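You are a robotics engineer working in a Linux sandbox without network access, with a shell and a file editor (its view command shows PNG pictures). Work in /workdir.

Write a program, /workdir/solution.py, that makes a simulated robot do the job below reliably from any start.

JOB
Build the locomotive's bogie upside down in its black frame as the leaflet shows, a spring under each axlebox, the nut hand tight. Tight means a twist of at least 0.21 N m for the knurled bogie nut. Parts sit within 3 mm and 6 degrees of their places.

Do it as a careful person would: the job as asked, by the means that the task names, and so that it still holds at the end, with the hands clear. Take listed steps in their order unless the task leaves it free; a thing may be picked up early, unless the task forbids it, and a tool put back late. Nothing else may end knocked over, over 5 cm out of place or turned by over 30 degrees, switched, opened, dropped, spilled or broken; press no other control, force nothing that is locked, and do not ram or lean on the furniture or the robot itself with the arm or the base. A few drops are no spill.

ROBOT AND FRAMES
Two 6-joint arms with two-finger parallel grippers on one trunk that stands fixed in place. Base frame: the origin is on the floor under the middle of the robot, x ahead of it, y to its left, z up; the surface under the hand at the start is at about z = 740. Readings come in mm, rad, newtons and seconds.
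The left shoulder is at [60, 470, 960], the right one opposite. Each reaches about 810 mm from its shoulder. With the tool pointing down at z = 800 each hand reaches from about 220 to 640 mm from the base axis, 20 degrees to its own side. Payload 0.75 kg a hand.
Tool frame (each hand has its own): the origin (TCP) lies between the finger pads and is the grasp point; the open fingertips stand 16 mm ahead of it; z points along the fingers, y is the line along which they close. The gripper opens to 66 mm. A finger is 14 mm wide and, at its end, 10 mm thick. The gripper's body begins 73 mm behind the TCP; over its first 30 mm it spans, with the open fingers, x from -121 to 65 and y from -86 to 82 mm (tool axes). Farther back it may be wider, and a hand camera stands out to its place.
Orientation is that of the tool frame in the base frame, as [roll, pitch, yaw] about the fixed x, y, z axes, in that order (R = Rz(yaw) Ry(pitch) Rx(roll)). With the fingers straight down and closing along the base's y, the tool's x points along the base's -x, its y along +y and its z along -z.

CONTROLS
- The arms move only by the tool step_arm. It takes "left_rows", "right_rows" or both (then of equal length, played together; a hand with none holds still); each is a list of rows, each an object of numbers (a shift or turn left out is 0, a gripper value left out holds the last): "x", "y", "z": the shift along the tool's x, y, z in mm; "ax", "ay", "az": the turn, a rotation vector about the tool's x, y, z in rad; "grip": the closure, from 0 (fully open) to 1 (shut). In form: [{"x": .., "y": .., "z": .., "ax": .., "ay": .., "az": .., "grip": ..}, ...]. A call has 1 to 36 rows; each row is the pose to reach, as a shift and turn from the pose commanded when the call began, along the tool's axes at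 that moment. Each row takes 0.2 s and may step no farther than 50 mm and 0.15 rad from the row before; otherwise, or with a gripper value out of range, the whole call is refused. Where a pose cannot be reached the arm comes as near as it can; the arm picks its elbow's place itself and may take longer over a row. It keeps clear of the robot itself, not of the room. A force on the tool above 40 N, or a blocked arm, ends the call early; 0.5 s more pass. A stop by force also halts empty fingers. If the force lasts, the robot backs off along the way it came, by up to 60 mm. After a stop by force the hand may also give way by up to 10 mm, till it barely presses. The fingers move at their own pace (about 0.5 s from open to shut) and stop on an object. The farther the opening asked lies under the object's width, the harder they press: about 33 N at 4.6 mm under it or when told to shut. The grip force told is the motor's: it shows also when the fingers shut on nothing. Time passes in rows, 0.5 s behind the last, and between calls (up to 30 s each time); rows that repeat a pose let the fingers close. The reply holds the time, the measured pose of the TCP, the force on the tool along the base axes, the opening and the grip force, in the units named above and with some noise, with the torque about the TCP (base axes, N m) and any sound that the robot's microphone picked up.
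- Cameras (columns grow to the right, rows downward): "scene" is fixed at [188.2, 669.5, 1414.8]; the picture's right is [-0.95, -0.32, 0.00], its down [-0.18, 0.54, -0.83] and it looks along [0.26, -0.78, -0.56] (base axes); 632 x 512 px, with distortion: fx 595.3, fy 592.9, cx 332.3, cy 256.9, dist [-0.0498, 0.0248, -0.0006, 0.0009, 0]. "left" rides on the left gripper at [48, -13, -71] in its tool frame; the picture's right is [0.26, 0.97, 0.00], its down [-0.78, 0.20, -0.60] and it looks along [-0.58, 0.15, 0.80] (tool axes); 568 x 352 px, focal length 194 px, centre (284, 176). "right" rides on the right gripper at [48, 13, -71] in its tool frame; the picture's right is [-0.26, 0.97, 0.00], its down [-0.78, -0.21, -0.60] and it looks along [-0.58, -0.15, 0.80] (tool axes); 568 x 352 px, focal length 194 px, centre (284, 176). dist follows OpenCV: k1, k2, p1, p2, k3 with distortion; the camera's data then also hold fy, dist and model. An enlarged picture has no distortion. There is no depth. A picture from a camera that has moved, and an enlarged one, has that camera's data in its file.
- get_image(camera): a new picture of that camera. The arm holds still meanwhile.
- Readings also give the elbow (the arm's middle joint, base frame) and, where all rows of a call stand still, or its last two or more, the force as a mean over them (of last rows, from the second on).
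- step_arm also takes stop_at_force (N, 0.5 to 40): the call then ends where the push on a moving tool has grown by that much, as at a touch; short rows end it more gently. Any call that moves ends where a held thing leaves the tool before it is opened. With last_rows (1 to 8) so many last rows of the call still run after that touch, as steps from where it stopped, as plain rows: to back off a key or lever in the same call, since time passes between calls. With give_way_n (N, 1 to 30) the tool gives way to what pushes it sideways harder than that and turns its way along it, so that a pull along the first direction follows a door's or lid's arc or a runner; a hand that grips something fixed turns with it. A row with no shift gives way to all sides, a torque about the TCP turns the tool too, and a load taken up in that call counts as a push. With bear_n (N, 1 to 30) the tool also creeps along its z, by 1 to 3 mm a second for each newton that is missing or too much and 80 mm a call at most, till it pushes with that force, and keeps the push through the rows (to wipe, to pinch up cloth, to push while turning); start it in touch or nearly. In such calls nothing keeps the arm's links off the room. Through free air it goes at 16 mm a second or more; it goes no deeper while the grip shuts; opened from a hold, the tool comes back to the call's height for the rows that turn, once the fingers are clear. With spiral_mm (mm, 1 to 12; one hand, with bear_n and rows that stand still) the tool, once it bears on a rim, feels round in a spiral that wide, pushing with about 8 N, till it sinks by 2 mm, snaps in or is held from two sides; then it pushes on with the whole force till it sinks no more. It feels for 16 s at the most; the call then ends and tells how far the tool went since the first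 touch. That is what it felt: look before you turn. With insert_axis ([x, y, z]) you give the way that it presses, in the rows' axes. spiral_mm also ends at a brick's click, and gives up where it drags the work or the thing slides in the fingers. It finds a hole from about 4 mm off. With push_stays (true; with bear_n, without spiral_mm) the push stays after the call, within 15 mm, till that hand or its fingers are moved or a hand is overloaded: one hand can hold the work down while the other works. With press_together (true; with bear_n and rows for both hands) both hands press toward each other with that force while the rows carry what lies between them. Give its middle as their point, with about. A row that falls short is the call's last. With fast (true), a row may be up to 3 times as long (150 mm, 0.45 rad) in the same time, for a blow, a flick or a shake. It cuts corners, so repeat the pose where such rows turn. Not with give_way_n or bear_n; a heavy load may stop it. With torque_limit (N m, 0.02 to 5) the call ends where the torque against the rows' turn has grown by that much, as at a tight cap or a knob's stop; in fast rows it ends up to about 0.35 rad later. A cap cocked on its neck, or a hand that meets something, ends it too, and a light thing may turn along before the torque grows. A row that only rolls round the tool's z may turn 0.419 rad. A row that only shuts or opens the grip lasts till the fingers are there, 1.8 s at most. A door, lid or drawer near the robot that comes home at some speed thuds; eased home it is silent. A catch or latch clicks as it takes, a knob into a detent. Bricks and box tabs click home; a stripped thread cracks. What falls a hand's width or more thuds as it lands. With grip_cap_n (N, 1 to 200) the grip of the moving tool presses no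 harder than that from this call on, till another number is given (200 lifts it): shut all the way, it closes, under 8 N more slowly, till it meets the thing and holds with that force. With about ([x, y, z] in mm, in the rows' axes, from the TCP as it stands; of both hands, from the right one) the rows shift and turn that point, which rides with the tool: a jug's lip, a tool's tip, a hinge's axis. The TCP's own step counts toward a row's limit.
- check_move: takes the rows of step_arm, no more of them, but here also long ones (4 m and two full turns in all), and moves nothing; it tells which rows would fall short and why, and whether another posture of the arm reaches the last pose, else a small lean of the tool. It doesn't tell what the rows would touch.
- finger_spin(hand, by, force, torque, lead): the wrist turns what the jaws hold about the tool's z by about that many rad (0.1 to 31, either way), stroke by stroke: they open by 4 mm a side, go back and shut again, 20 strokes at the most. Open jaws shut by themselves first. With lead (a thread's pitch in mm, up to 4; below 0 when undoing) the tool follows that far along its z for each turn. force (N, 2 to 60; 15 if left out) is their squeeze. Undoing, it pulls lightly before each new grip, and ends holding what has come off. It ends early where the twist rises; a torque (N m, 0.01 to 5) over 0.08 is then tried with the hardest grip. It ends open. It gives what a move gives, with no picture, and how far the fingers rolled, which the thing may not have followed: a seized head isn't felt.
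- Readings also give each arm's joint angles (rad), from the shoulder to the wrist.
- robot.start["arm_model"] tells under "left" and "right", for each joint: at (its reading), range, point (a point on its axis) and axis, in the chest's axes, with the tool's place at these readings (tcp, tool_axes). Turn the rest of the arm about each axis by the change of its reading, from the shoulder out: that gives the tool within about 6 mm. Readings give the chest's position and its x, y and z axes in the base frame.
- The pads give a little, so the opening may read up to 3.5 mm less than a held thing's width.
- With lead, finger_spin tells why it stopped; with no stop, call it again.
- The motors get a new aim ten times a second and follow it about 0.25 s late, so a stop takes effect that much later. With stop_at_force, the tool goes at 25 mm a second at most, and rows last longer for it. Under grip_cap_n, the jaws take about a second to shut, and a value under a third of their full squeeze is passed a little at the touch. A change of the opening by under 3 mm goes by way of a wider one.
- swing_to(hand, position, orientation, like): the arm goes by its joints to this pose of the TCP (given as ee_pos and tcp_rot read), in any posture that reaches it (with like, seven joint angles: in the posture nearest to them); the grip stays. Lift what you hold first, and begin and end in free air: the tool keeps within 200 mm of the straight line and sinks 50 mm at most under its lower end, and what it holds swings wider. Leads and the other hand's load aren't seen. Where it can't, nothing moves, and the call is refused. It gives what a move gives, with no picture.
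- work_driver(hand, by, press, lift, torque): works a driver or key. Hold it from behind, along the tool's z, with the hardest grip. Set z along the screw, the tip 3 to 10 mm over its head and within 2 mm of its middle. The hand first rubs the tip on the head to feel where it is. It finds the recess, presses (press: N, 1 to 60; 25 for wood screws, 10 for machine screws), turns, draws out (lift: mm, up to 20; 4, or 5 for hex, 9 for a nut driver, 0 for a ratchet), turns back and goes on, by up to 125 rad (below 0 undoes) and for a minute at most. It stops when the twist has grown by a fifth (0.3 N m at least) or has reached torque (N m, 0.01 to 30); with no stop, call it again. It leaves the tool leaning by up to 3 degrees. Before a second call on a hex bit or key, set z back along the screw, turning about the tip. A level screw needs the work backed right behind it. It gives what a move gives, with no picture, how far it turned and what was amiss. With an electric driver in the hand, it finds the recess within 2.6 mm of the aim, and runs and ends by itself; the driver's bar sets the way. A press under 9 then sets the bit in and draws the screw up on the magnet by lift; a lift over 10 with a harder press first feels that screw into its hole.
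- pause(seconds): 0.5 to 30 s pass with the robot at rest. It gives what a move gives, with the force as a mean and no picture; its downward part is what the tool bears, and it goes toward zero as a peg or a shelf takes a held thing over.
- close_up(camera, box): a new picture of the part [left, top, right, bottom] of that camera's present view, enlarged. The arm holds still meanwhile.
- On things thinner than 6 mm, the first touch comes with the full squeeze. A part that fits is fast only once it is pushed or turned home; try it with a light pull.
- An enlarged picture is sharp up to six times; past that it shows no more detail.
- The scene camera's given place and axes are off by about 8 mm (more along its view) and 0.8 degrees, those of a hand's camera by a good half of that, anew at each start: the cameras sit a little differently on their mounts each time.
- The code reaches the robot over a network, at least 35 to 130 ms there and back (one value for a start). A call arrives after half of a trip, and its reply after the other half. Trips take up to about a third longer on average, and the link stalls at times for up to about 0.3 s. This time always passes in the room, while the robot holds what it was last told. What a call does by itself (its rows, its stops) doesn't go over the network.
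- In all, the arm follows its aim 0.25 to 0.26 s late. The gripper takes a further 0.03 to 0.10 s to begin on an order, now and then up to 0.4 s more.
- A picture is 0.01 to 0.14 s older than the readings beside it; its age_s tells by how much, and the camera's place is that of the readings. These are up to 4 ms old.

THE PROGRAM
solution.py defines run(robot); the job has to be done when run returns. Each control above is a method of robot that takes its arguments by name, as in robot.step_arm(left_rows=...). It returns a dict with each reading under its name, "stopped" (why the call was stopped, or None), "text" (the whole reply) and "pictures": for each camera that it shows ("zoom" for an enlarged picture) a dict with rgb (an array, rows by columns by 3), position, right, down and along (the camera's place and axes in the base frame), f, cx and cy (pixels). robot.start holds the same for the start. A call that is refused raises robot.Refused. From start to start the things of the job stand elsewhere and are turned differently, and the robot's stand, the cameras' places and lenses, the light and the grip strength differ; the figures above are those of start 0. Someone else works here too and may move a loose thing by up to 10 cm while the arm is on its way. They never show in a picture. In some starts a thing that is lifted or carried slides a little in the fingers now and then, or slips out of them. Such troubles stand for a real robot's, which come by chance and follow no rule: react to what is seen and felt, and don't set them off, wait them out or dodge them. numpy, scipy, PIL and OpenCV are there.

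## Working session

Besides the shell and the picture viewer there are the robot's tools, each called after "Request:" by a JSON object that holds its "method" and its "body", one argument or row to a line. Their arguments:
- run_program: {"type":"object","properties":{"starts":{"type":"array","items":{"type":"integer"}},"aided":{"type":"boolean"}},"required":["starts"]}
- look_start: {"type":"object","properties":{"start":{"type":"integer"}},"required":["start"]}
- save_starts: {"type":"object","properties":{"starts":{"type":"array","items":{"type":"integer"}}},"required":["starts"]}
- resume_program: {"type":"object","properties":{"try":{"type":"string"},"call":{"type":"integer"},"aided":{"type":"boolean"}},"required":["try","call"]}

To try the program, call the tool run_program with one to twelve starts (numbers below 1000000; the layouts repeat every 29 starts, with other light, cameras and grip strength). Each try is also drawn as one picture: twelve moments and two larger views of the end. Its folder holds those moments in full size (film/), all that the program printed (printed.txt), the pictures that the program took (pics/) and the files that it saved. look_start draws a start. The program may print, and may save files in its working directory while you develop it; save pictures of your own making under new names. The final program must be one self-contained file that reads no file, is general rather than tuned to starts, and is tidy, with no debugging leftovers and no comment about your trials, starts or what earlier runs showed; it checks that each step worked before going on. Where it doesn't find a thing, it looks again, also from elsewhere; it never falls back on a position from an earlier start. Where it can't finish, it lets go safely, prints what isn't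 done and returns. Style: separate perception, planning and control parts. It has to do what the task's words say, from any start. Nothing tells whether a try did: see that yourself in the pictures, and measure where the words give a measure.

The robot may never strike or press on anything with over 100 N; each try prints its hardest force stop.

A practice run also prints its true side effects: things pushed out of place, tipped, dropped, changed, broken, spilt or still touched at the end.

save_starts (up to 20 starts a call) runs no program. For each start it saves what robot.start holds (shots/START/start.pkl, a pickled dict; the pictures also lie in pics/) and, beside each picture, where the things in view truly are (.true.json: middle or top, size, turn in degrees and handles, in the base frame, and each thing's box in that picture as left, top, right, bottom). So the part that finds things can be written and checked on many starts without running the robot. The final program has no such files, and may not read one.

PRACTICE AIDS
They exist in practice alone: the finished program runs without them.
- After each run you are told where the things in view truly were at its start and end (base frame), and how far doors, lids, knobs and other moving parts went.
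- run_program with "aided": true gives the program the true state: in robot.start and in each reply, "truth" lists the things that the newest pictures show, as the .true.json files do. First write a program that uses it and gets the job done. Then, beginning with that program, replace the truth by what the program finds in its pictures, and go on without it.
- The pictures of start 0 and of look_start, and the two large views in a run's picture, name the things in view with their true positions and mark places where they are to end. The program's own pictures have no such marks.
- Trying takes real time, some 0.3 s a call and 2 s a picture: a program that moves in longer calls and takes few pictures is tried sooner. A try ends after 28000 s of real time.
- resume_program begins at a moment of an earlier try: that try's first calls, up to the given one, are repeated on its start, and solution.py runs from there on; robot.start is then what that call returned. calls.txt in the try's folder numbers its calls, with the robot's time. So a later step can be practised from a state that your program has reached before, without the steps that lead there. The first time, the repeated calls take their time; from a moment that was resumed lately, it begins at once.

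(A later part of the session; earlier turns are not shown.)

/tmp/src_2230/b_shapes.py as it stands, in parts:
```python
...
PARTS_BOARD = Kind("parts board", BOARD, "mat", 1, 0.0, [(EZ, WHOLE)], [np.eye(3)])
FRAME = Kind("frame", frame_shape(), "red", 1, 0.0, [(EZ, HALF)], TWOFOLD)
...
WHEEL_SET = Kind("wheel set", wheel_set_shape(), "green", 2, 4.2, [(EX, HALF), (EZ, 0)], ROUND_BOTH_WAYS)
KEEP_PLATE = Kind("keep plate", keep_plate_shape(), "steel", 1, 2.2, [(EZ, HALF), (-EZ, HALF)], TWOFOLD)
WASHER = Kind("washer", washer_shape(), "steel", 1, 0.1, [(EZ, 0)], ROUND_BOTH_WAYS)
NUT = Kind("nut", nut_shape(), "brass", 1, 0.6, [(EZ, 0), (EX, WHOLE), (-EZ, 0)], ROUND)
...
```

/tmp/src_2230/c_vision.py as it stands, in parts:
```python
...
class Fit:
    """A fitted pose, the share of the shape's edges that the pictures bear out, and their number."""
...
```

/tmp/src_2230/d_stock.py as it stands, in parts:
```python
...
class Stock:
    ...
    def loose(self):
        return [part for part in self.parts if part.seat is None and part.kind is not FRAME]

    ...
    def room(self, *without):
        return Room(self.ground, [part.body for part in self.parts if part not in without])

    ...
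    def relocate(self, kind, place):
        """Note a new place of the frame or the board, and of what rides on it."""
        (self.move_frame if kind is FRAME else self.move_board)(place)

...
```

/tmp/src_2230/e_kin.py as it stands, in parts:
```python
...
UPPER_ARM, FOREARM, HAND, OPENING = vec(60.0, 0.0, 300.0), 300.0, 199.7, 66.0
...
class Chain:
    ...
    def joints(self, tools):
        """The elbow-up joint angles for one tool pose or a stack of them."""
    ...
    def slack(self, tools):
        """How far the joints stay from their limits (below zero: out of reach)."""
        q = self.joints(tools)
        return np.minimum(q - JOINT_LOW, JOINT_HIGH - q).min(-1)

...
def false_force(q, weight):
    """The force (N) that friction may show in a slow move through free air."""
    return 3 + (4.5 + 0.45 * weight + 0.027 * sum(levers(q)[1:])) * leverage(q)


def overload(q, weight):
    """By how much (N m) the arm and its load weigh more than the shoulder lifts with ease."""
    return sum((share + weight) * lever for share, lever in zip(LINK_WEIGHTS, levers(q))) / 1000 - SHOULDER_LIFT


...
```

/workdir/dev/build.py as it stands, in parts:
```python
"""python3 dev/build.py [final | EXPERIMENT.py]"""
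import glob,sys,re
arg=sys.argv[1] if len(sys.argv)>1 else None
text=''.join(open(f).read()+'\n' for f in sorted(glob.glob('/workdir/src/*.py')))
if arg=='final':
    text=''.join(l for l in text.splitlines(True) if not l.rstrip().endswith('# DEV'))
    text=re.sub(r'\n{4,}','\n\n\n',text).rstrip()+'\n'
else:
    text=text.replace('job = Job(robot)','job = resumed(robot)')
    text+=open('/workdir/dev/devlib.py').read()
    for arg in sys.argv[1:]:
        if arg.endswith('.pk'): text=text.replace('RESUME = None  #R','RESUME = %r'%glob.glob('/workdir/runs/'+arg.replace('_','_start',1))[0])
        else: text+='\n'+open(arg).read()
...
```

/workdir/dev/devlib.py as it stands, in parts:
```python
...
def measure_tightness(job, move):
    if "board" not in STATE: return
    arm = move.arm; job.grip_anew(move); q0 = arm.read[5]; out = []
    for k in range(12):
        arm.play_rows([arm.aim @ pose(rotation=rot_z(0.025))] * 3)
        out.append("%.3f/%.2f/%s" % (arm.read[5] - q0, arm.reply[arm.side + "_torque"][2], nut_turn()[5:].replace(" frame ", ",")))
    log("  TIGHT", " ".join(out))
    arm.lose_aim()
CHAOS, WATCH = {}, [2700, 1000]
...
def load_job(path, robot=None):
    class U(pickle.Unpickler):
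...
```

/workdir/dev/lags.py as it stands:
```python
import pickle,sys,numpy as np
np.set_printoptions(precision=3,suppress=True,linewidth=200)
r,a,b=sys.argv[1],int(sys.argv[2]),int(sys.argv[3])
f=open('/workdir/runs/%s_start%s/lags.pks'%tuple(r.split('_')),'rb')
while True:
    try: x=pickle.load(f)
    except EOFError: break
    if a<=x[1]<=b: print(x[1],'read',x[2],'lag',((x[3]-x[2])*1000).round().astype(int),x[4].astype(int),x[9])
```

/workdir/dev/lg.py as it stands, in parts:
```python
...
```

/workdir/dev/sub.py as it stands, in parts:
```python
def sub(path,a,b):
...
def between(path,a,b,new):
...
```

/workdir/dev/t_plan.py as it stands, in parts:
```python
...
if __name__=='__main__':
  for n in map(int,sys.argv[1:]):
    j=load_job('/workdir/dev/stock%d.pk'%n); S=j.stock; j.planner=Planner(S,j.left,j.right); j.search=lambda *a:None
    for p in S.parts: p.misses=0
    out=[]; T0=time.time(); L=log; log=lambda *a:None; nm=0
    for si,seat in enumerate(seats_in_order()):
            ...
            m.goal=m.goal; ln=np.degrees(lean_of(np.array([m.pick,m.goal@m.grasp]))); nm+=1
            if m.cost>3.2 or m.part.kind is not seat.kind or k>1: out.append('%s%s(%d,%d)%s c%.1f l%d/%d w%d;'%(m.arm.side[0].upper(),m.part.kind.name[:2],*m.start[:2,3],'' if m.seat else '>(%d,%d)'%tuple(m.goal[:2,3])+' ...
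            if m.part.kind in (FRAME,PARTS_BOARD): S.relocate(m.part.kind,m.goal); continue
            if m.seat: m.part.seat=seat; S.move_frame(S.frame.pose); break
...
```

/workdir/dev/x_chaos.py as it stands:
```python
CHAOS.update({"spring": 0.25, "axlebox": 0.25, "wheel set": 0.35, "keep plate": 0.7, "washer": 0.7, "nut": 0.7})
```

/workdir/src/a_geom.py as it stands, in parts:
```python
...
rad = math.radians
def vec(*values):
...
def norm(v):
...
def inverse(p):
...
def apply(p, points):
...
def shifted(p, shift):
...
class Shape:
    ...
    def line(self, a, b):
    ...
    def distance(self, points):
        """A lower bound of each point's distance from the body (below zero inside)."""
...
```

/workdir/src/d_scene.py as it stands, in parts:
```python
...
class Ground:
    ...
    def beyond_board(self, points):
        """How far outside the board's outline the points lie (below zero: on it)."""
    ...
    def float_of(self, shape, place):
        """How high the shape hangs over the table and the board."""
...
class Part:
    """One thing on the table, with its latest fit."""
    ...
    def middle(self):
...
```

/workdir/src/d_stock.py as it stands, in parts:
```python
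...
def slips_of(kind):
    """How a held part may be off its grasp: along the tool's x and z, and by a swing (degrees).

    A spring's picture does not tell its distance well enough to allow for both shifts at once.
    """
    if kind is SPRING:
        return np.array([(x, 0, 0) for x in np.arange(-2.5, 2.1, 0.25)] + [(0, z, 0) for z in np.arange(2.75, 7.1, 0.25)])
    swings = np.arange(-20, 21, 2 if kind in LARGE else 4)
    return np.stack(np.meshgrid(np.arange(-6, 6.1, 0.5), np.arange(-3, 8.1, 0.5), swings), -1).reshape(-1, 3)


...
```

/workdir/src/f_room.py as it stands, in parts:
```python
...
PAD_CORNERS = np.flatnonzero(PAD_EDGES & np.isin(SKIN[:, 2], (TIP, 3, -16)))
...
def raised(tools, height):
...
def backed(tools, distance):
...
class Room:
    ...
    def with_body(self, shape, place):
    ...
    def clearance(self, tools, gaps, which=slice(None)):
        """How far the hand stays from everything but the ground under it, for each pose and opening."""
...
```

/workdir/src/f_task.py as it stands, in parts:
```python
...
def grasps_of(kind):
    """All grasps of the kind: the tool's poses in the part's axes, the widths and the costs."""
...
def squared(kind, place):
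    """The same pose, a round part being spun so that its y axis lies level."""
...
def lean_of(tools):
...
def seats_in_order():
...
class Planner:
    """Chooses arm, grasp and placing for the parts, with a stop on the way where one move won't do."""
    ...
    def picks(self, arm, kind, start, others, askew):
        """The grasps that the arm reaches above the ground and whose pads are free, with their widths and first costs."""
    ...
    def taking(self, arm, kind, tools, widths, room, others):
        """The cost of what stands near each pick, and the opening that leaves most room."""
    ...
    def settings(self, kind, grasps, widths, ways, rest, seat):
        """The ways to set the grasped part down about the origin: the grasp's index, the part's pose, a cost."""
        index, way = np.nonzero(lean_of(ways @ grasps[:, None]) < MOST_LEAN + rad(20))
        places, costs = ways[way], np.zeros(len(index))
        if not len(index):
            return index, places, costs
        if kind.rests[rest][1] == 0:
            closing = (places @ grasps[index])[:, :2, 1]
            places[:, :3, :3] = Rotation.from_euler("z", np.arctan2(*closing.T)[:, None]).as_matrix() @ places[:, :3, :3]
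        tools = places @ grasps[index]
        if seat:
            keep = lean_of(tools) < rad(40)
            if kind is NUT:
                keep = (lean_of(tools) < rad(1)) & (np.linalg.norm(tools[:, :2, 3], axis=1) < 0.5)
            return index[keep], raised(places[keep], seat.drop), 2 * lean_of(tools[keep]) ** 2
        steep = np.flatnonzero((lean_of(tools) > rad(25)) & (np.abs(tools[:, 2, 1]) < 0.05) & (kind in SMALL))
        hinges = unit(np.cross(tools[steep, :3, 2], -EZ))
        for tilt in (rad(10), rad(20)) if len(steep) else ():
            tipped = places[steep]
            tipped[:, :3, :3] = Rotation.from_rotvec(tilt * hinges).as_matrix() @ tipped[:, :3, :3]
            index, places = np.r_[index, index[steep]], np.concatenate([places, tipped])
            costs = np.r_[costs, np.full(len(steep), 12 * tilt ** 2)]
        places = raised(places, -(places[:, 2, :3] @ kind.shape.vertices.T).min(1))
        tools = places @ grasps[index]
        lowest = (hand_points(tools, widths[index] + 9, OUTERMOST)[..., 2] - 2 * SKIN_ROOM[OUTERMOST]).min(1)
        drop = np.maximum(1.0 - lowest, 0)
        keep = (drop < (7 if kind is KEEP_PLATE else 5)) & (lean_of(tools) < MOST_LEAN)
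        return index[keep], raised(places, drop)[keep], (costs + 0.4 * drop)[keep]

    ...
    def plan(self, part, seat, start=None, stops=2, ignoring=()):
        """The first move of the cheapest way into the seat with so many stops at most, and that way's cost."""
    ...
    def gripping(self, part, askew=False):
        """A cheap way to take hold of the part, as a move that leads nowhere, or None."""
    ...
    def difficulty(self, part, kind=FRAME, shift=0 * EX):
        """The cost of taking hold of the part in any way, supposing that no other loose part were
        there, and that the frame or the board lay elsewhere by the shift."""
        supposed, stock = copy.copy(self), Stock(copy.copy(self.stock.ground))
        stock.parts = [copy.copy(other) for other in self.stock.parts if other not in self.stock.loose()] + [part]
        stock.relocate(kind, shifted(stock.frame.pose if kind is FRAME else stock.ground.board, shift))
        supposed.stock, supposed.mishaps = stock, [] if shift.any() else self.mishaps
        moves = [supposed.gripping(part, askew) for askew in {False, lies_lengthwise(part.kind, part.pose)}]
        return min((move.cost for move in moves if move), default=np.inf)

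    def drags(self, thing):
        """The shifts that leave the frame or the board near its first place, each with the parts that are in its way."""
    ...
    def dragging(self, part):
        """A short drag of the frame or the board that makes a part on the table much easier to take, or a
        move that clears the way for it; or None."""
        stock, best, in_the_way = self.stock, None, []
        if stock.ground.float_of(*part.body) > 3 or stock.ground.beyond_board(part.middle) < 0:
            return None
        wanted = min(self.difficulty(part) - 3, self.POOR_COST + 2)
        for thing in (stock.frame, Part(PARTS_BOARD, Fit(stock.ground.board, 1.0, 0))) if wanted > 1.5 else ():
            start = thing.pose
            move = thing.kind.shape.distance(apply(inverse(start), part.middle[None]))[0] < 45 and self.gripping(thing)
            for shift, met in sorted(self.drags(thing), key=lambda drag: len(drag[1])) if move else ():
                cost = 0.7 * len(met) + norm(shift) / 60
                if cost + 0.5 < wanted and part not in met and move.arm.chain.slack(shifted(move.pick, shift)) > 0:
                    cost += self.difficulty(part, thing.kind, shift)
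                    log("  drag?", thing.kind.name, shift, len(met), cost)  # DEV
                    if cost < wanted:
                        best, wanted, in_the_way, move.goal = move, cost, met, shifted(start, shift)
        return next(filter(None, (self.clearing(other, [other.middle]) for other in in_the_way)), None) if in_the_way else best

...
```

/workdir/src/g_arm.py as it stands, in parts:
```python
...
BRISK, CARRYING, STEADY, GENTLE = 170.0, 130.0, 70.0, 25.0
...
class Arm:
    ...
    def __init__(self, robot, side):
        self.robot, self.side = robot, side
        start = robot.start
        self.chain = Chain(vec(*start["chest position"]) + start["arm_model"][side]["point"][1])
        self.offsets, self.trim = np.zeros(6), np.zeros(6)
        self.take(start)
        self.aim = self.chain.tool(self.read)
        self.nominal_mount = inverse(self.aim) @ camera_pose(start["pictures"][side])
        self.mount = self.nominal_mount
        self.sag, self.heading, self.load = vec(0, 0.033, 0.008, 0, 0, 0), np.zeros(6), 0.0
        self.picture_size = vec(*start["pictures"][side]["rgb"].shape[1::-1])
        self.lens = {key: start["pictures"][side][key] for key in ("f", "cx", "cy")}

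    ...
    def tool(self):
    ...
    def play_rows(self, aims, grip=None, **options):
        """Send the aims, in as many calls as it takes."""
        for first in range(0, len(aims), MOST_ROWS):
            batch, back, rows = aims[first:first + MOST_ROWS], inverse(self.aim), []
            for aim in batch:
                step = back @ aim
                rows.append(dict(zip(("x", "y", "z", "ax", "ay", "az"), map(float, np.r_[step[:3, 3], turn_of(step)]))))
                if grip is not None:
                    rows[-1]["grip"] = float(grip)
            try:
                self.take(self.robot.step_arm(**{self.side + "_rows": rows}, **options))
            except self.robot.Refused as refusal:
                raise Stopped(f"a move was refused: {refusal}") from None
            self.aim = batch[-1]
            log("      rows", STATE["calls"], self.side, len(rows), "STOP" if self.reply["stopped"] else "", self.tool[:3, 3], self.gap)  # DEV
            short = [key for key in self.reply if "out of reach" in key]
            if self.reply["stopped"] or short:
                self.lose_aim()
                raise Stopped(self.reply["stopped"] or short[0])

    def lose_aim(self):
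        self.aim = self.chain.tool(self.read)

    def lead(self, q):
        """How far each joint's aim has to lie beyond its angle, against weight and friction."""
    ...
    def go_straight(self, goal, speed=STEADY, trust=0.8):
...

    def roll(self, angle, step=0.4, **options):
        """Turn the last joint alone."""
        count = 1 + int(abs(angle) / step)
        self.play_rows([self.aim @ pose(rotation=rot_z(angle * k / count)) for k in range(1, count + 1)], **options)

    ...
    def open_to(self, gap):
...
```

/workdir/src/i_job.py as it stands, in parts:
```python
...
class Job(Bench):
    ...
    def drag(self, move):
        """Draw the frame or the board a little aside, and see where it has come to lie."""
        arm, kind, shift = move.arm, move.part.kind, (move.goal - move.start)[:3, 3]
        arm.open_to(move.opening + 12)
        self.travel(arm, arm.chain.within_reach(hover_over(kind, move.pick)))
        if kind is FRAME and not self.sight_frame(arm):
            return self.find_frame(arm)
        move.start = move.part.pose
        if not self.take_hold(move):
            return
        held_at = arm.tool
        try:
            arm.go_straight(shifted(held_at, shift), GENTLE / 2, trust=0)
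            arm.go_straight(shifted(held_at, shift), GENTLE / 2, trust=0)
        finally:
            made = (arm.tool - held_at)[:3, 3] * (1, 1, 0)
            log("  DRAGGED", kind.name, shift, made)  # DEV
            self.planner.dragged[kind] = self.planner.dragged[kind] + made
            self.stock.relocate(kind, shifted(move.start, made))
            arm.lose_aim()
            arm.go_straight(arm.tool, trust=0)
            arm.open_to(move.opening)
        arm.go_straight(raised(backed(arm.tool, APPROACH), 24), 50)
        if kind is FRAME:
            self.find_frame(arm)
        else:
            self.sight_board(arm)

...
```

```bash
cd /workdir && cat > /tmp/e.py <<'E'
exec(open('dev/sub.py').read())
sub('d_stock','np.arange(-3, 8.1, 0.5), swings)','np.arange(-8 if kind is NUT else -3, 8.1, 0.5), swings)')
sub('f_task','''            keep = lean_of(tools) < rad(40)
            if kind is NUT:
                keep = (lean_of(tools) < rad(1)) & (np.linalg.norm(tools[:, :2, 3], axis=1) < 0.5)
            return index[keep], raised(places[keep], seat.drop), 2 * lean_of(tools[keep]) ** 2
''','''            keep, costs = lean_of(tools) < rad(40), 2 * lean_of(tools) ** 2
            if kind is NUT:
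                aside = np.linalg.norm(tools[:, :2, 3], axis=1)
                keep, costs = (lean_of(tools) < rad(7)) & (aside < 4), 4 * aside
            return index[keep], raised(places[keep], seat.drop), costs[keep]
''')
E
python3 /tmp/e.py; cat > /tmp/c.py <<'E'
__name__='x'
exec(open('/workdir/dev/t_plan.py').read())
def log(*a): pass
j=load_job('/workdir/dev/stock22.pk'); S=j.stock; PL=Planner(S,j.left,j.right)
p=min(S.parts,key=lambda p:norm(p.middle[:2]-(630,10))); seat=seats_in_order()[8]
S.parts=[o for o in S.parts if o is p or o.kind in (FRAME,KEEP_PLATE,WASHER,NUT)]
for ML in (53,61,68):
  MOST_LEAN=rad(ML)
  st=squared(p.kind,p.pose); others=S.room(p)
  for arm in (j.left,j.right):
    g,w,c=PL.picks(arm,p.kind,st,others,False); print(ML,arm.side,len(g),np.sort(c)[:3])
    if len(g):
        more,op=PL.taking(arm,p.kind,st@g,w,others.with_body(p.kind.shape,st),others); k=(c+more).argmin(); t=st@g[k]; q=arm.chain.joints(t)
        print('  finite',np.isfinite(more).sum(),np.sort(c+more)[:4],w[k],np.degrees(lean_of(t)),q,overload(q,4.2),false_force(q,4.2),t[:3,3])
  m,c=PL.plan(p,seat); print(c,m and (m.cost,m.goal[:3,3]))
E
python3 /tmp/c.py; grep -n 'WHEEL_SET *=' -A3 src/b_shapes.py | cut -c1-200
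```

```text
53 left 0 []
53 right 0 []
inf None
61 left 0 []
61 right 0 []
inf None
68 left 0 []
68 right 0 []
inf None
186:WHEEL_SET = Kind("wheel set", wheel_set_shape(), "green", 2, 4.2, [(EX, HALF), (EZ, 0)], ROUND_BOTH_WAYS)
187-KEEP_PLATE = Kind("keep plate", keep_plate_shape(), "steel", 1, 2.2, [(EZ, HALF), (-EZ, HALF)], TWOFOLD)
188-WASHER = Kind("washer", washer_shape(), "steel", 1, 0.1, [(EZ, 0)], ROUND_BOTH_WAYS)
189-NUT = Kind("nut", nut_shape(), "brass", 1, 0.6, [(EZ, 0), (EX, WHOLE), (-EZ, 0)], ROUND)
```

```bash
cd /workdir && sed -n 150,190p src/b_shapes.py | cut -c1-170; cat >> /tmp/c.py <<'E'
g,w,c=grasps_of(WHEEL_SET); T=st@g
for arm in (j.left,j.right):
  for W in (13,11):
    k=(w==W)&(lean_of(T)<rad(68)); t=T[k]; q=arm.chain.joints(t); sl=arm.chain.slack(t)
    pad=others.clearance(t,w[k]+4.6,PAD_CORNERS); full=others.with_body(p.kind.shape,st).clearance(t,w[k]+8)
    for name,ok in (('any',pad>-9),('clear',full>-0.3)):
      if ok.any(): b=np.flatnonzero(ok)[sl[ok].argmax()]; print(arm.side,W,name,k.sum(),ok.sum(),'slack',sl[b].round(2),q[b],np.degrees(lean_of(t[b])).round(),t[b,:3,3],pad[b],full[b], norm(backed(t[b],HAND)[:3,3]-arm.chain.shoulder).__round__())
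E
python3 /tmp/c.py | tail -8
```

```text
BOARD, RIM, FIXTURES = board_shape(), rim_shape(), fixtures_shape()


class Kind:
    """A sort of part.

    rests lists the ways it can lie, the wanted one first: the part's axis that then points up, and
    the span of turns on the table that look different. twins are the turns that leave it the same.
    """

    def __init__(self, name, shape, material, count, weight, rests, twins):
        self.name, self.shape, self.material, self.count = name, shape, material, count
        self.weight, self.rests = weight, rests
        self.twins = np.array([pose(rotation=twin) for twin in twins])

    def lying(self, up, yaw):
        return rot_z(yaw) @ swing(up, EZ)

    def rest_of(self, place):
        """The index of the rest that the pose is nearest to, the part's axis for it, and the tilt from it."""
        ups = np.array([self.twins[:, :3, :3] @ up for up, _ in self.rests])
        level = ups @ place[2, :3]
        index, twin = np.unravel_index(level.argmax(), level.shape)
        return index, ups[index, twin], math.acos(min(1.0, level[index, twin]))


HALF, WHOLE = math.pi, 2 * math.pi
TWOFOLD = [np.eye(3), rot_z(HALF)]
ROUND = [rot_z(rad(a)) for a in range(0, 360, 15)]
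ROUND_BOTH_WAYS = ROUND + [twin @ rot_x(HALF) for twin in ROUND]

PARTS_BOARD = Kind("parts board", BOARD, "mat", 1, 0.0, [(EZ, WHOLE)], [np.eye(3)])
FRAME = Kind("frame", frame_shape(), "red", 1, 0.0, [(EZ, HALF)], TWOFOLD)
SPRING = Kind("spring", spring_shape(), "steel", 4, 0.0, [(EZ, 0), (EX, HALF)], ROUND_BOTH_WAYS)
AXLEBOX = Kind("axlebox", axlebox_shape(), "bronze", 4, 0.5, [(EZ, HALF), (EY, WHOLE), (EX, WHOLE), (-EZ, HALF)], TWOFOLD)
WHEEL_SET = Kind("wheel set", wheel_set_shape(), "green", 2, 4.2, [(EX, HALF), (EZ, 0)], ROUND_BOTH_WAYS)
KEEP_PLATE = Kind("keep plate", keep_plate_shape(), "steel", 1, 2.2, [(EZ, HALF), (-EZ, HALF)], TWOFOLD)
WASHER = Kind("washer", washer_shape(), "steel", 1, 0.1, [(EZ, 0)], ROUND_BOTH_WAYS)
NUT = Kind("nut", nut_shape(), "brass", 1, 0.6, [(EZ, 0), (EX, WHOLE), (-EZ, 0)], ROUND)
LARGE, SMALL = (FRAME, WHEEL_SET, KEEP_PLATE), (SPRING, AXLEBOX, WASHER, NUT)
left 13 any 840 840 slack 0.06 [-0.74  1.13  0.84  0.6   0.34 -1.42] 52.0 [621.41   9.28 793.22] -0.8722021579742432 -4.223499298095703 575
left 13 clear 840 18 slack -0.3 [-0.73  1.43  0.2   0.22  2.42  2.32] 53.0 [628.49   3.29 793.13] 1.8201930522918701 0.15484729409217834 892
left 11 any 1824 1460 slack -0.08 [-0.46  1.27  0.58 -1.12  1.07  1.61] 60.0 [586.06  36.71 806.51] 3.758545160293579 -4.119062542915344 595
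left 11 clear 1824 961 slack -0.09 [-0.46  1.28  0.55 -1.11  1.08  1.58] 60.0 [586.    31.78 812.93] 5.972611427307129 0.6653783321380615 596
right 13 any 840 840 slack 0.02 [ 0.62  1.17  0.9   1.62  0.31 -0.48] 64.0 [622.46   2.63 792.13] 1.3936054706573486 -97.59690880003872 569
right 13 clear 840 18 slack -0.3 [ 0.48  1.43  0.2   0.91  1.68 -2.83] 53.0 [628.49   3.29 793.13] 1.8201930522918701 0.15484729409217834 753
right 11 any 1824 1460 slack -0.06 [ 0.49  1.25  0.62  1.14  0.99 -1.59] 60.0 [584.5  -20.43 806.51] 10.0 4.0 592
right 11 clear 1824 961 slack -0.06 [ 0.49  1.25  0.62  1.14  0.99 -1.59] 60.0 [584.5  -20.43 806.51] 10.0 4.0 592
```

```bash
cd /workdir && grep -A200 -m1 'PLAN parts board' runs/053_start14/log.txt | grep -v 'view\|drag?' | awk '/PLAN (wheel|spring)/{exit} {print}' | cut -c1-150 | grep -v ease | head -40; grep -n 'board middle\|parts board' runs/053_start14/printed.txt | cut -c1-10; python3 dev/lags.py 053_14 316 336 | cut -c1-140
```

```text
PLAN parts board left table  [492.1   44.53 740.  ] [463.1   44.53 740.  ] cost 0.83 lean [0. 0.] 7.0 21.0 21.0 [-71.65  74.1   27.2 ] t 537.4 cpu 90.
      rows 304 left 2  [378.72  -8.87 790.93] 33.0
      rows 305 left 11  [392.17  68.03 835.18] 33.0
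      rows 306 left 2  [391.88  68.44 835.3 ] 21.4
      rows 307 left 7  [392.37  71.63 776.92] 21.4
      rows 308 left 2  [391.68  71.93 771.13] 21.4
      rows 309 left 2  [391.75  69.31 767.79] 21.4
      rows 310 left 2  [391.75  69.31 767.69] 6.9
  grip 0.59 6.9 7.0 [-0.45 -0.67  0.49 -0.37 -0.55 -0.58]
      rows 311 left 14  [380.69  79.1  767.98] 6.9
      rows 312 left 11  [377.29  80.7  767.82] 6.9
  DRAGGED parts board [-29.   0.   0.] [-14.46  11.39   0.  ]
      rows 313 left 3  [377.1   80.71 767.81] 6.9
      rows 314 left 2  [370.51  76.05 767.8 ] 21.3
      rows 315 left 7  [361.07  69.03 813.31] 20.8
      rows 316 left 17  [467.09  88.67 987.55] 20.8
  board 0.93 157 [-1.76 -4.88  0.   -0.01  0.03 -2.09]
316 read [-0.679  0.717  0.736 -0.204  1.636 -0.655] lag [ 34   7   4  11 -10   9] [1 1 1 1 1 1] [-12.7, 9.8, -7.1]
319 read [ 0.013 -0.313  2.046 -0.01   1.455  0.051] lag [ 15   4  -3  25  -7 -19] [1 1 1 1 1 1] [8.3, 0.8, 1.9]
320 read [0.824 0.879 1.037 0.37  0.387 0.634] lag [  3   6   7  15 -10 -22] [1 1 1 1 1 1] [1.3, 1.4, 4.6]
323 read [0.818 1.029 1.012 0.493 0.303 0.5  ] lag [ 1  3 -4  0  0 -6] [1 1 1 1 1 1] [-12.2, -11.0, 4.2]
324 read [0.828 1.051 1.007 0.489 0.216 0.504] lag [  1   2   1   4 -12 -10] [1 1 0 0 1 0] [-6.7, -5.5, 6.1]
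325 read [0.829 1.053 1.006 0.51  0.207 0.479] lag [  0   3   2 -17  -6  15] [0 1 0 0 1 0] [-7.3, -5.0, 6.2]
326 read [0.827 1.054 1.003 0.484 0.218 0.508] lag [ -4   3   6   9  -8 -14] [1 1 0 0 1 0] [-12.7, -8.3, 7.1]
330 read [0.815 1.055 0.966 0.495 0.305 0.504] lag [ -6 -45 -19  -1   0 -10] [1 0 1 0 1 0] [5.3, 6.3, -15.1]
331 read [0.809 1.055 0.946 0.471 0.328 0.518] lag [ -5 -45 -16  23  -3 -24] [1 0 1 0 1 0] [2.4, 2.4, -13.9]
332 read [0.808 1.054 0.923 0.481 0.358 0.507] lag [ -4 -44  -8  13  -5 -13] [0 0 1 0 1 0] [0.1, 2.8, -11.8]
333 read [0.806 1.061 0.59  0.265 0.665 0.749] lag [ -1 -51   4  -4 -14   1] [0 0 1 1 1 1] [0.1, 0.1, -10.5]
335 read [0.805 1.06  0.602 0.207 0.739 0.745] lag [ 0  1 -4 -3  4  1] [0 0 0 0 0 0] [2.8, 2.6, 0.3]
```

```bash
cd /workdir && python3 dev/lags.py 053_14 309 315 | cut -c1-140; python3 dev/lg.py 053_14 'PLAN|DRAG|!!|board|grip|hoist|TROUBLE' 'PLAN parts board' 24 | grep -v 'drag?' | cut -c1-150; grep -B8 -A6 -m1 'DRAGGED parts board \[-15' runs/053_start14/log.txt | cut -c1-120
```

```text
309 read [-0.88   0.821  1.288  0.007  1.053  0.198] lag [  1   6   5   3 -13   3] [1 1 0 0 1 0] [-2.2, 2.7, 4.0]
311 read [-0.888  0.765  1.399  0.017  0.979  0.16 ] lag [-37 -18  11  -8   5  -9] [1 1 1 0 1 1] [17.5, -13.7, -6.8]
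312 read [-0.89   0.762  1.406  0.013  0.986  0.156] lag [-35 -14   4  -8   5  -4] [1 0 0 1 1 1] [7.5, -2.4, -7.0]
313 read [-0.889  0.761  1.407  0.011  0.986  0.158] lag [ 0  0  0  2  0 -2] [0 0 0 0 0 0] [6.4, -1.3, -8.2]
315 read [-0.927  0.674  1.398  0.005  1.078  0.153] lag [ 37 -11  -2   8  -8   3] [0 1 1 0 1 0] [0.2, 1.1, -7.6]
PLAN parts board left table [492.1 44.5 740.] [463.1 44.5 740.] cost 0.83 lean [0. 0.] 7.0 21.0 21.0 [-71.6 74.1 27.2] t 537.4 cpu 90.1
  grip 0.59 6.9 7.0 [-0.45 -0.67 0.49 -0.37 -0.55 -0.58]
  DRAGGED parts board [-29. 0. 0.] [-14.4 11.3 0.]
  board 0.93 157 [-1.7 -4.8 0. -0.01 0.03 -2.0]
PLAN wheel set right table [535.0 68.0 790.7] [608. -400. 779.] cost 4.9 lean [49.2 22.5] 13.0 27.0 33.0 [0. -0. 6.] t 509.0 cpu 108.7
  grip 0.78 12.4 13.0 [2.2 -0.07 2.6 1.8 -2.7 -1.7]
  hoist [552.9 82.4 903.1] [0.81 1.0 0.59 0.27 0.66 0.75] 2.3 [0.1, 0.1, -10.5]
  !! 334 step_arm stopped in row 5 (right hand): the force on the tool passed its limit at 40 {}
  hoist [547.6 70.5 886.4] [0.81 1.0 0.6 0.21 0.74 0.75] 2.2 [2.8, 2.6, 0.3]
  hoist [488.9 -219.9 924.3] [0.81 1.0 0.6 -0.89 2.1 0.76] 0.36 [2.1, 1.8, -5.7]
  hoist [477.0 -231.6 1090.7] [0.81 0.71 0.61 -0.89 2.1 0.77] -0.67 [5.5, 4.6, -9.1]
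  hoist [498.3 -238.0 966.4] [0.8 0.75 1.0 -0.89 1.8 0.75] -0.44 [1.3, 1.5, -0.3]
PLAN wheel set left table [539.5 173.0 791.8] [432. 144. 788.6] cost 1.7 lean [21.6 15.] 13.0 27.0 33.0 [0. 0. 6.] t 593.0 cpu 131.9
  grip -0.73 12.5 13.0 [-0.04 -0.35 -0.74 -0.5 -0.76 0.23]
PLAN parts board left table [475.8 51.0 740.] [460.8 51.0 740.] cost 0.88 lean [0. 0.] 7.0 21.0 21.0 [28.3 99.1 27.2] t 719.2 cpu 147.7
  grip -0.51 6.8 7.0 [0.94 -0.51 -0.38 -0.39 -0.08 -0.63]
      rows 380 left 2  [377.73  80.93 767.09] 21.1
    ease [-0.74 -0.89  0.  ] [-0.74 -0.79  0.11] [-2.3, 4.7, 0.9] 0
      rows 381 left 2  [377.63  80.63 766.69] 21.4
    ease [-0.74 -0.79  0.  ] [-0.64 -0.49  0.51] [0.3, 1.3, 4.5] 0
      rows 382 left 2  [377.93  79.62 766.82] 6.8
  grip -0.51 6.8 7.0 [ 0.94 -0.51 -0.38 -0.39 -0.08 -0.63]
      rows 383 left 8  [376.39  80.4  767.24] 6.8
      rows 384 left 8  [375.18  80.49 766.93] 6.8
  DRAGGED parts board [-15.   0.   0.] [-2.75  0.87  0.  ]
      rows 385 left 3  [374.67  80.39 766.93] 6.8
      rows 386 left 2  [374.69  80.8  767.21] 20.9
      rows 387 left 7  [366.03  69.16 814.12] 20.9
      rows 388 left 18  [439.25  68.72 990.95] 20.9
    view 84 f 194
  board 0.95 168 [ 0.32 -0.32  0.    0.   -0.01  0.17]
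```

```bash
cd /workdir && cat > /tmp/e.py <<'E'
exec(open('dev/sub.py').read())
sub('i_job','''        held_at = arm.tool
        try:
            arm.go_straight(shifted(held_at, shift), GENTLE / 2, trust=0)
            arm.go_straight(shifted(held_at, shift), GENTLE / 2, trust=0)
        finally:
            made = (arm.tool - held_at)[:3, 3] * (1, 1, 0)
            log("  DRAGGED", kind.name, shift, made)  # DEV
            self.planner.dragged[kind] = self.planner.dragged[kind] + made
            self.stock.relocate(kind, shifted(move.start, made))
            arm.lose_aim()
            arm.go_straight(arm.tool, trust=0)
            arm.open_to(move.opening)
        arm.go_straight''','''        made = arm.pull(shift)
        log("  DRAGGED", kind.name, shift, made)  # DEV
        self.planner.dragged[kind] = self.planner.dragged[kind] + made
        self.stock.relocate(kind, shifted(move.start, made))
        arm.open_to(move.opening)
        arm.go_straight''')
sub('g_arm','''    def roll(self, angle''','''    def pull(self, shift):
        """Draw what the fingers hold along the table, the harder the farther it stays behind; returns the way made."""
        start, asked = self.tool, shift.copy()
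        with contextlib.suppress(Stopped):
            for _ in range(5):
                self.go_straight(shifted(start, asked), GENTLE / 2, trust=0)
                short = shift - (self.tool - start)[:3, 3] * (1, 1, 0)
                log("    pull", asked, short, self.reply[self.side + "_force"], self.gap)  # DEV
                if norm(short) < 4:
                    break
                asked += short * min(0.9, 14 / norm(short))
        self.relax()
        return (self.tool - start)[:3, 3] * (1, 1, 0)

    def relax(self):
        """Stop pressing on anything."""
        self.heading[:] = 0
        self.play_rows(line(self.aim, self.chain.tool(self.read + self.lead(self.read)), 10))

    def roll(self, angle''')
sub('g_arm','''                self.lose_aim()
                raise''','''                self.aim = self.chain.tool(self.read)
                raise''')
sub('g_arm','''    def lose_aim(self):
        self.aim = self.chain.tool(self.read)

''','')
sub('f_task','''        stock.parts = [copy.copy(other) for other in self.stock.parts if other not in self.stock.loose()] + [part]
''','''        stock.parts = [copy.copy(other) for other in self.stock.parts if other not in self.stock.loose()] + [copy.copy(part)]
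''')
sub('f_task','''        moves = [supposed.gripping(part, askew) for askew''','''        moves = [supposed.gripping(stock.parts[-1], askew) for askew''')
between('f_task','''        """A short drag of the frame or the board that makes''','''            for shift, met in sorted(self.drags(thing)''','''        """A short drag of the frame or the board that makes the part much easier to take, or a move that
        clears the way for it; or None."""
        stock, best, in_the_way = self.stock, None, []
        things = [Part(PARTS_BOARD, Fit(stock.ground.board, 1.0, 0))]
        if stock.ground.beyond_board(part.middle) > 0:
            things = [thing for thing in [stock.frame] + things if stock.ground.float_of(*part.body) < 3
                      and thing.kind.shape.distance(apply(inverse(thing.pose), part.middle[None]))[0] < 45]
        wanted = min(self.difficulty(part) - 3, self.POOR_COST + 2) if things else 0
        for thing in things if wanted > 1.5 else ():
            start, move = thing.pose, self.gripping(thing)
''')
E
python3 /tmp/e.py; sed -i 's/    arm.lose_aim()/    arm.relax()/' dev/devlib.py; grep -n lose_aim src/*.py dev/devlib.py dev/x_chaos.py; cat dev/sub.py; python3 dev/t_plan.py 22 13
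```

```text
def sub(path,a,b):
    path='/workdir/src/'+path+'.py'; s=open(path).read(); assert s.count(a)==1,(path,a,s.count(a)); open(path,'w').write(s.replace(a,b))
def between(path,a,b,new):
    path='/workdir/src/'+path+'.py'; s=open(path).read(); assert s.count(a)==1,(path,a,s.count(a)); i=s.index(a); j=s.index(b,i+len(a)) if b else len(s); open(path,'w').write(s[:i]+new+s[j:])
22 23s 19 moves Lwh(615,155)>(448,0) c4.2 l27/26 w13; Rwh(448,0) c3.5 l21/33 w13; Lpa(545,4)>(531,-20) c1.3 l0/0 w7; Rwh(618,-18) c7.2 l52/7 w11;
13 18s 20 moves Rsp(515,92)>(560,-208) c3.7 l45/35 w11; Rsp(544,-208) c1.0 l0/0 w11; Lwh(661,240)>(496,-16) c5.3 l34/26 w13; Lwh(644,68)>(496,-16) c8.3 l41/33 w13; Rke(622,-48)>(560,-192) c6.8 l30/29 w12;
```

```bash
cd /workdir && python3 - <<'E'
s=open('dev/t_plan.py').read()
s=s.replace("""  for n in map(int,sys.argv[1:]):
""","""  import os; SH=vec(*eval(os.environ.get('SHIFT','0,0')),0)
  for n in map(int,sys.argv[1:]):
""").replace("""    for p in S.parts: p.misses=0
""","""    for p in S.parts: p.misses=0; p.pose=shifted(p.pose,SH)
    S.ground.board=shifted(S.ground.board,SH)
""").replace("S.relocate(m.part.kind,m.goal); continue","j.planner.dragged[m.part.kind]=j.planner.dragged[m.part.kind]+(m.goal-m.start)[:3,3]; S.relocate(m.part.kind,m.goal); continue").replace("if m.cost>3.2 or m.part.kind is not seat.kind or k>1:","if m.cost>float(os.environ.get('SHOW',3.2)) or m.part.kind is not seat.kind or k>3:")
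open('dev/t_plan.py','w').write(s)
E
cat dev/env.py | head -12; python3 dev/build.py; mkdir -p /tmp/sens; (for sh in 8,0 5,8 5,-8; do SHOW=6 SHIFT=$sh nice -n 19 python3 dev/t_plan.py $(seq 0 28) > /tmp/sens/$sh.txt 2>&1; done > /dev/null 2>&1 &)
```

```text
import glob as _g
for _f in sorted(_g.glob('/workdir/src/*.py')): exec(compile(open(_f).read(),_f,'exec'))
for _f in ('devlib','dv','plot','truth'): exec(open('/workdir/dev/%s.py'%_f).read().split("if __name__")[0])
def log(*a): print(*[round(float(x),2) if isinstance(x,(float,np.floating)) else x for x in a])
def load(run):
    d=pickle.load(open(sorted(glob.glob(f'/workdir/runs/{run}*'))[0]+'/views.pkl','rb')); V=[]
    for e in d['views']:
        v=View(e['picture'],e['camera']); v.__dict__.update({k:e[k] for k in e if k not in('camera',)}); V.append(v)
    return V,d
def bright(rgb,g=0.7): return np.clip(255*(rgb/255.)**g,0,255).astype(np.uint8)
class FakeRobot:
    def __init__(s,n): s.start=pickle.load(open(f'/workdir/shots/{n}/start.pkl','rb'))
3445 lines
```

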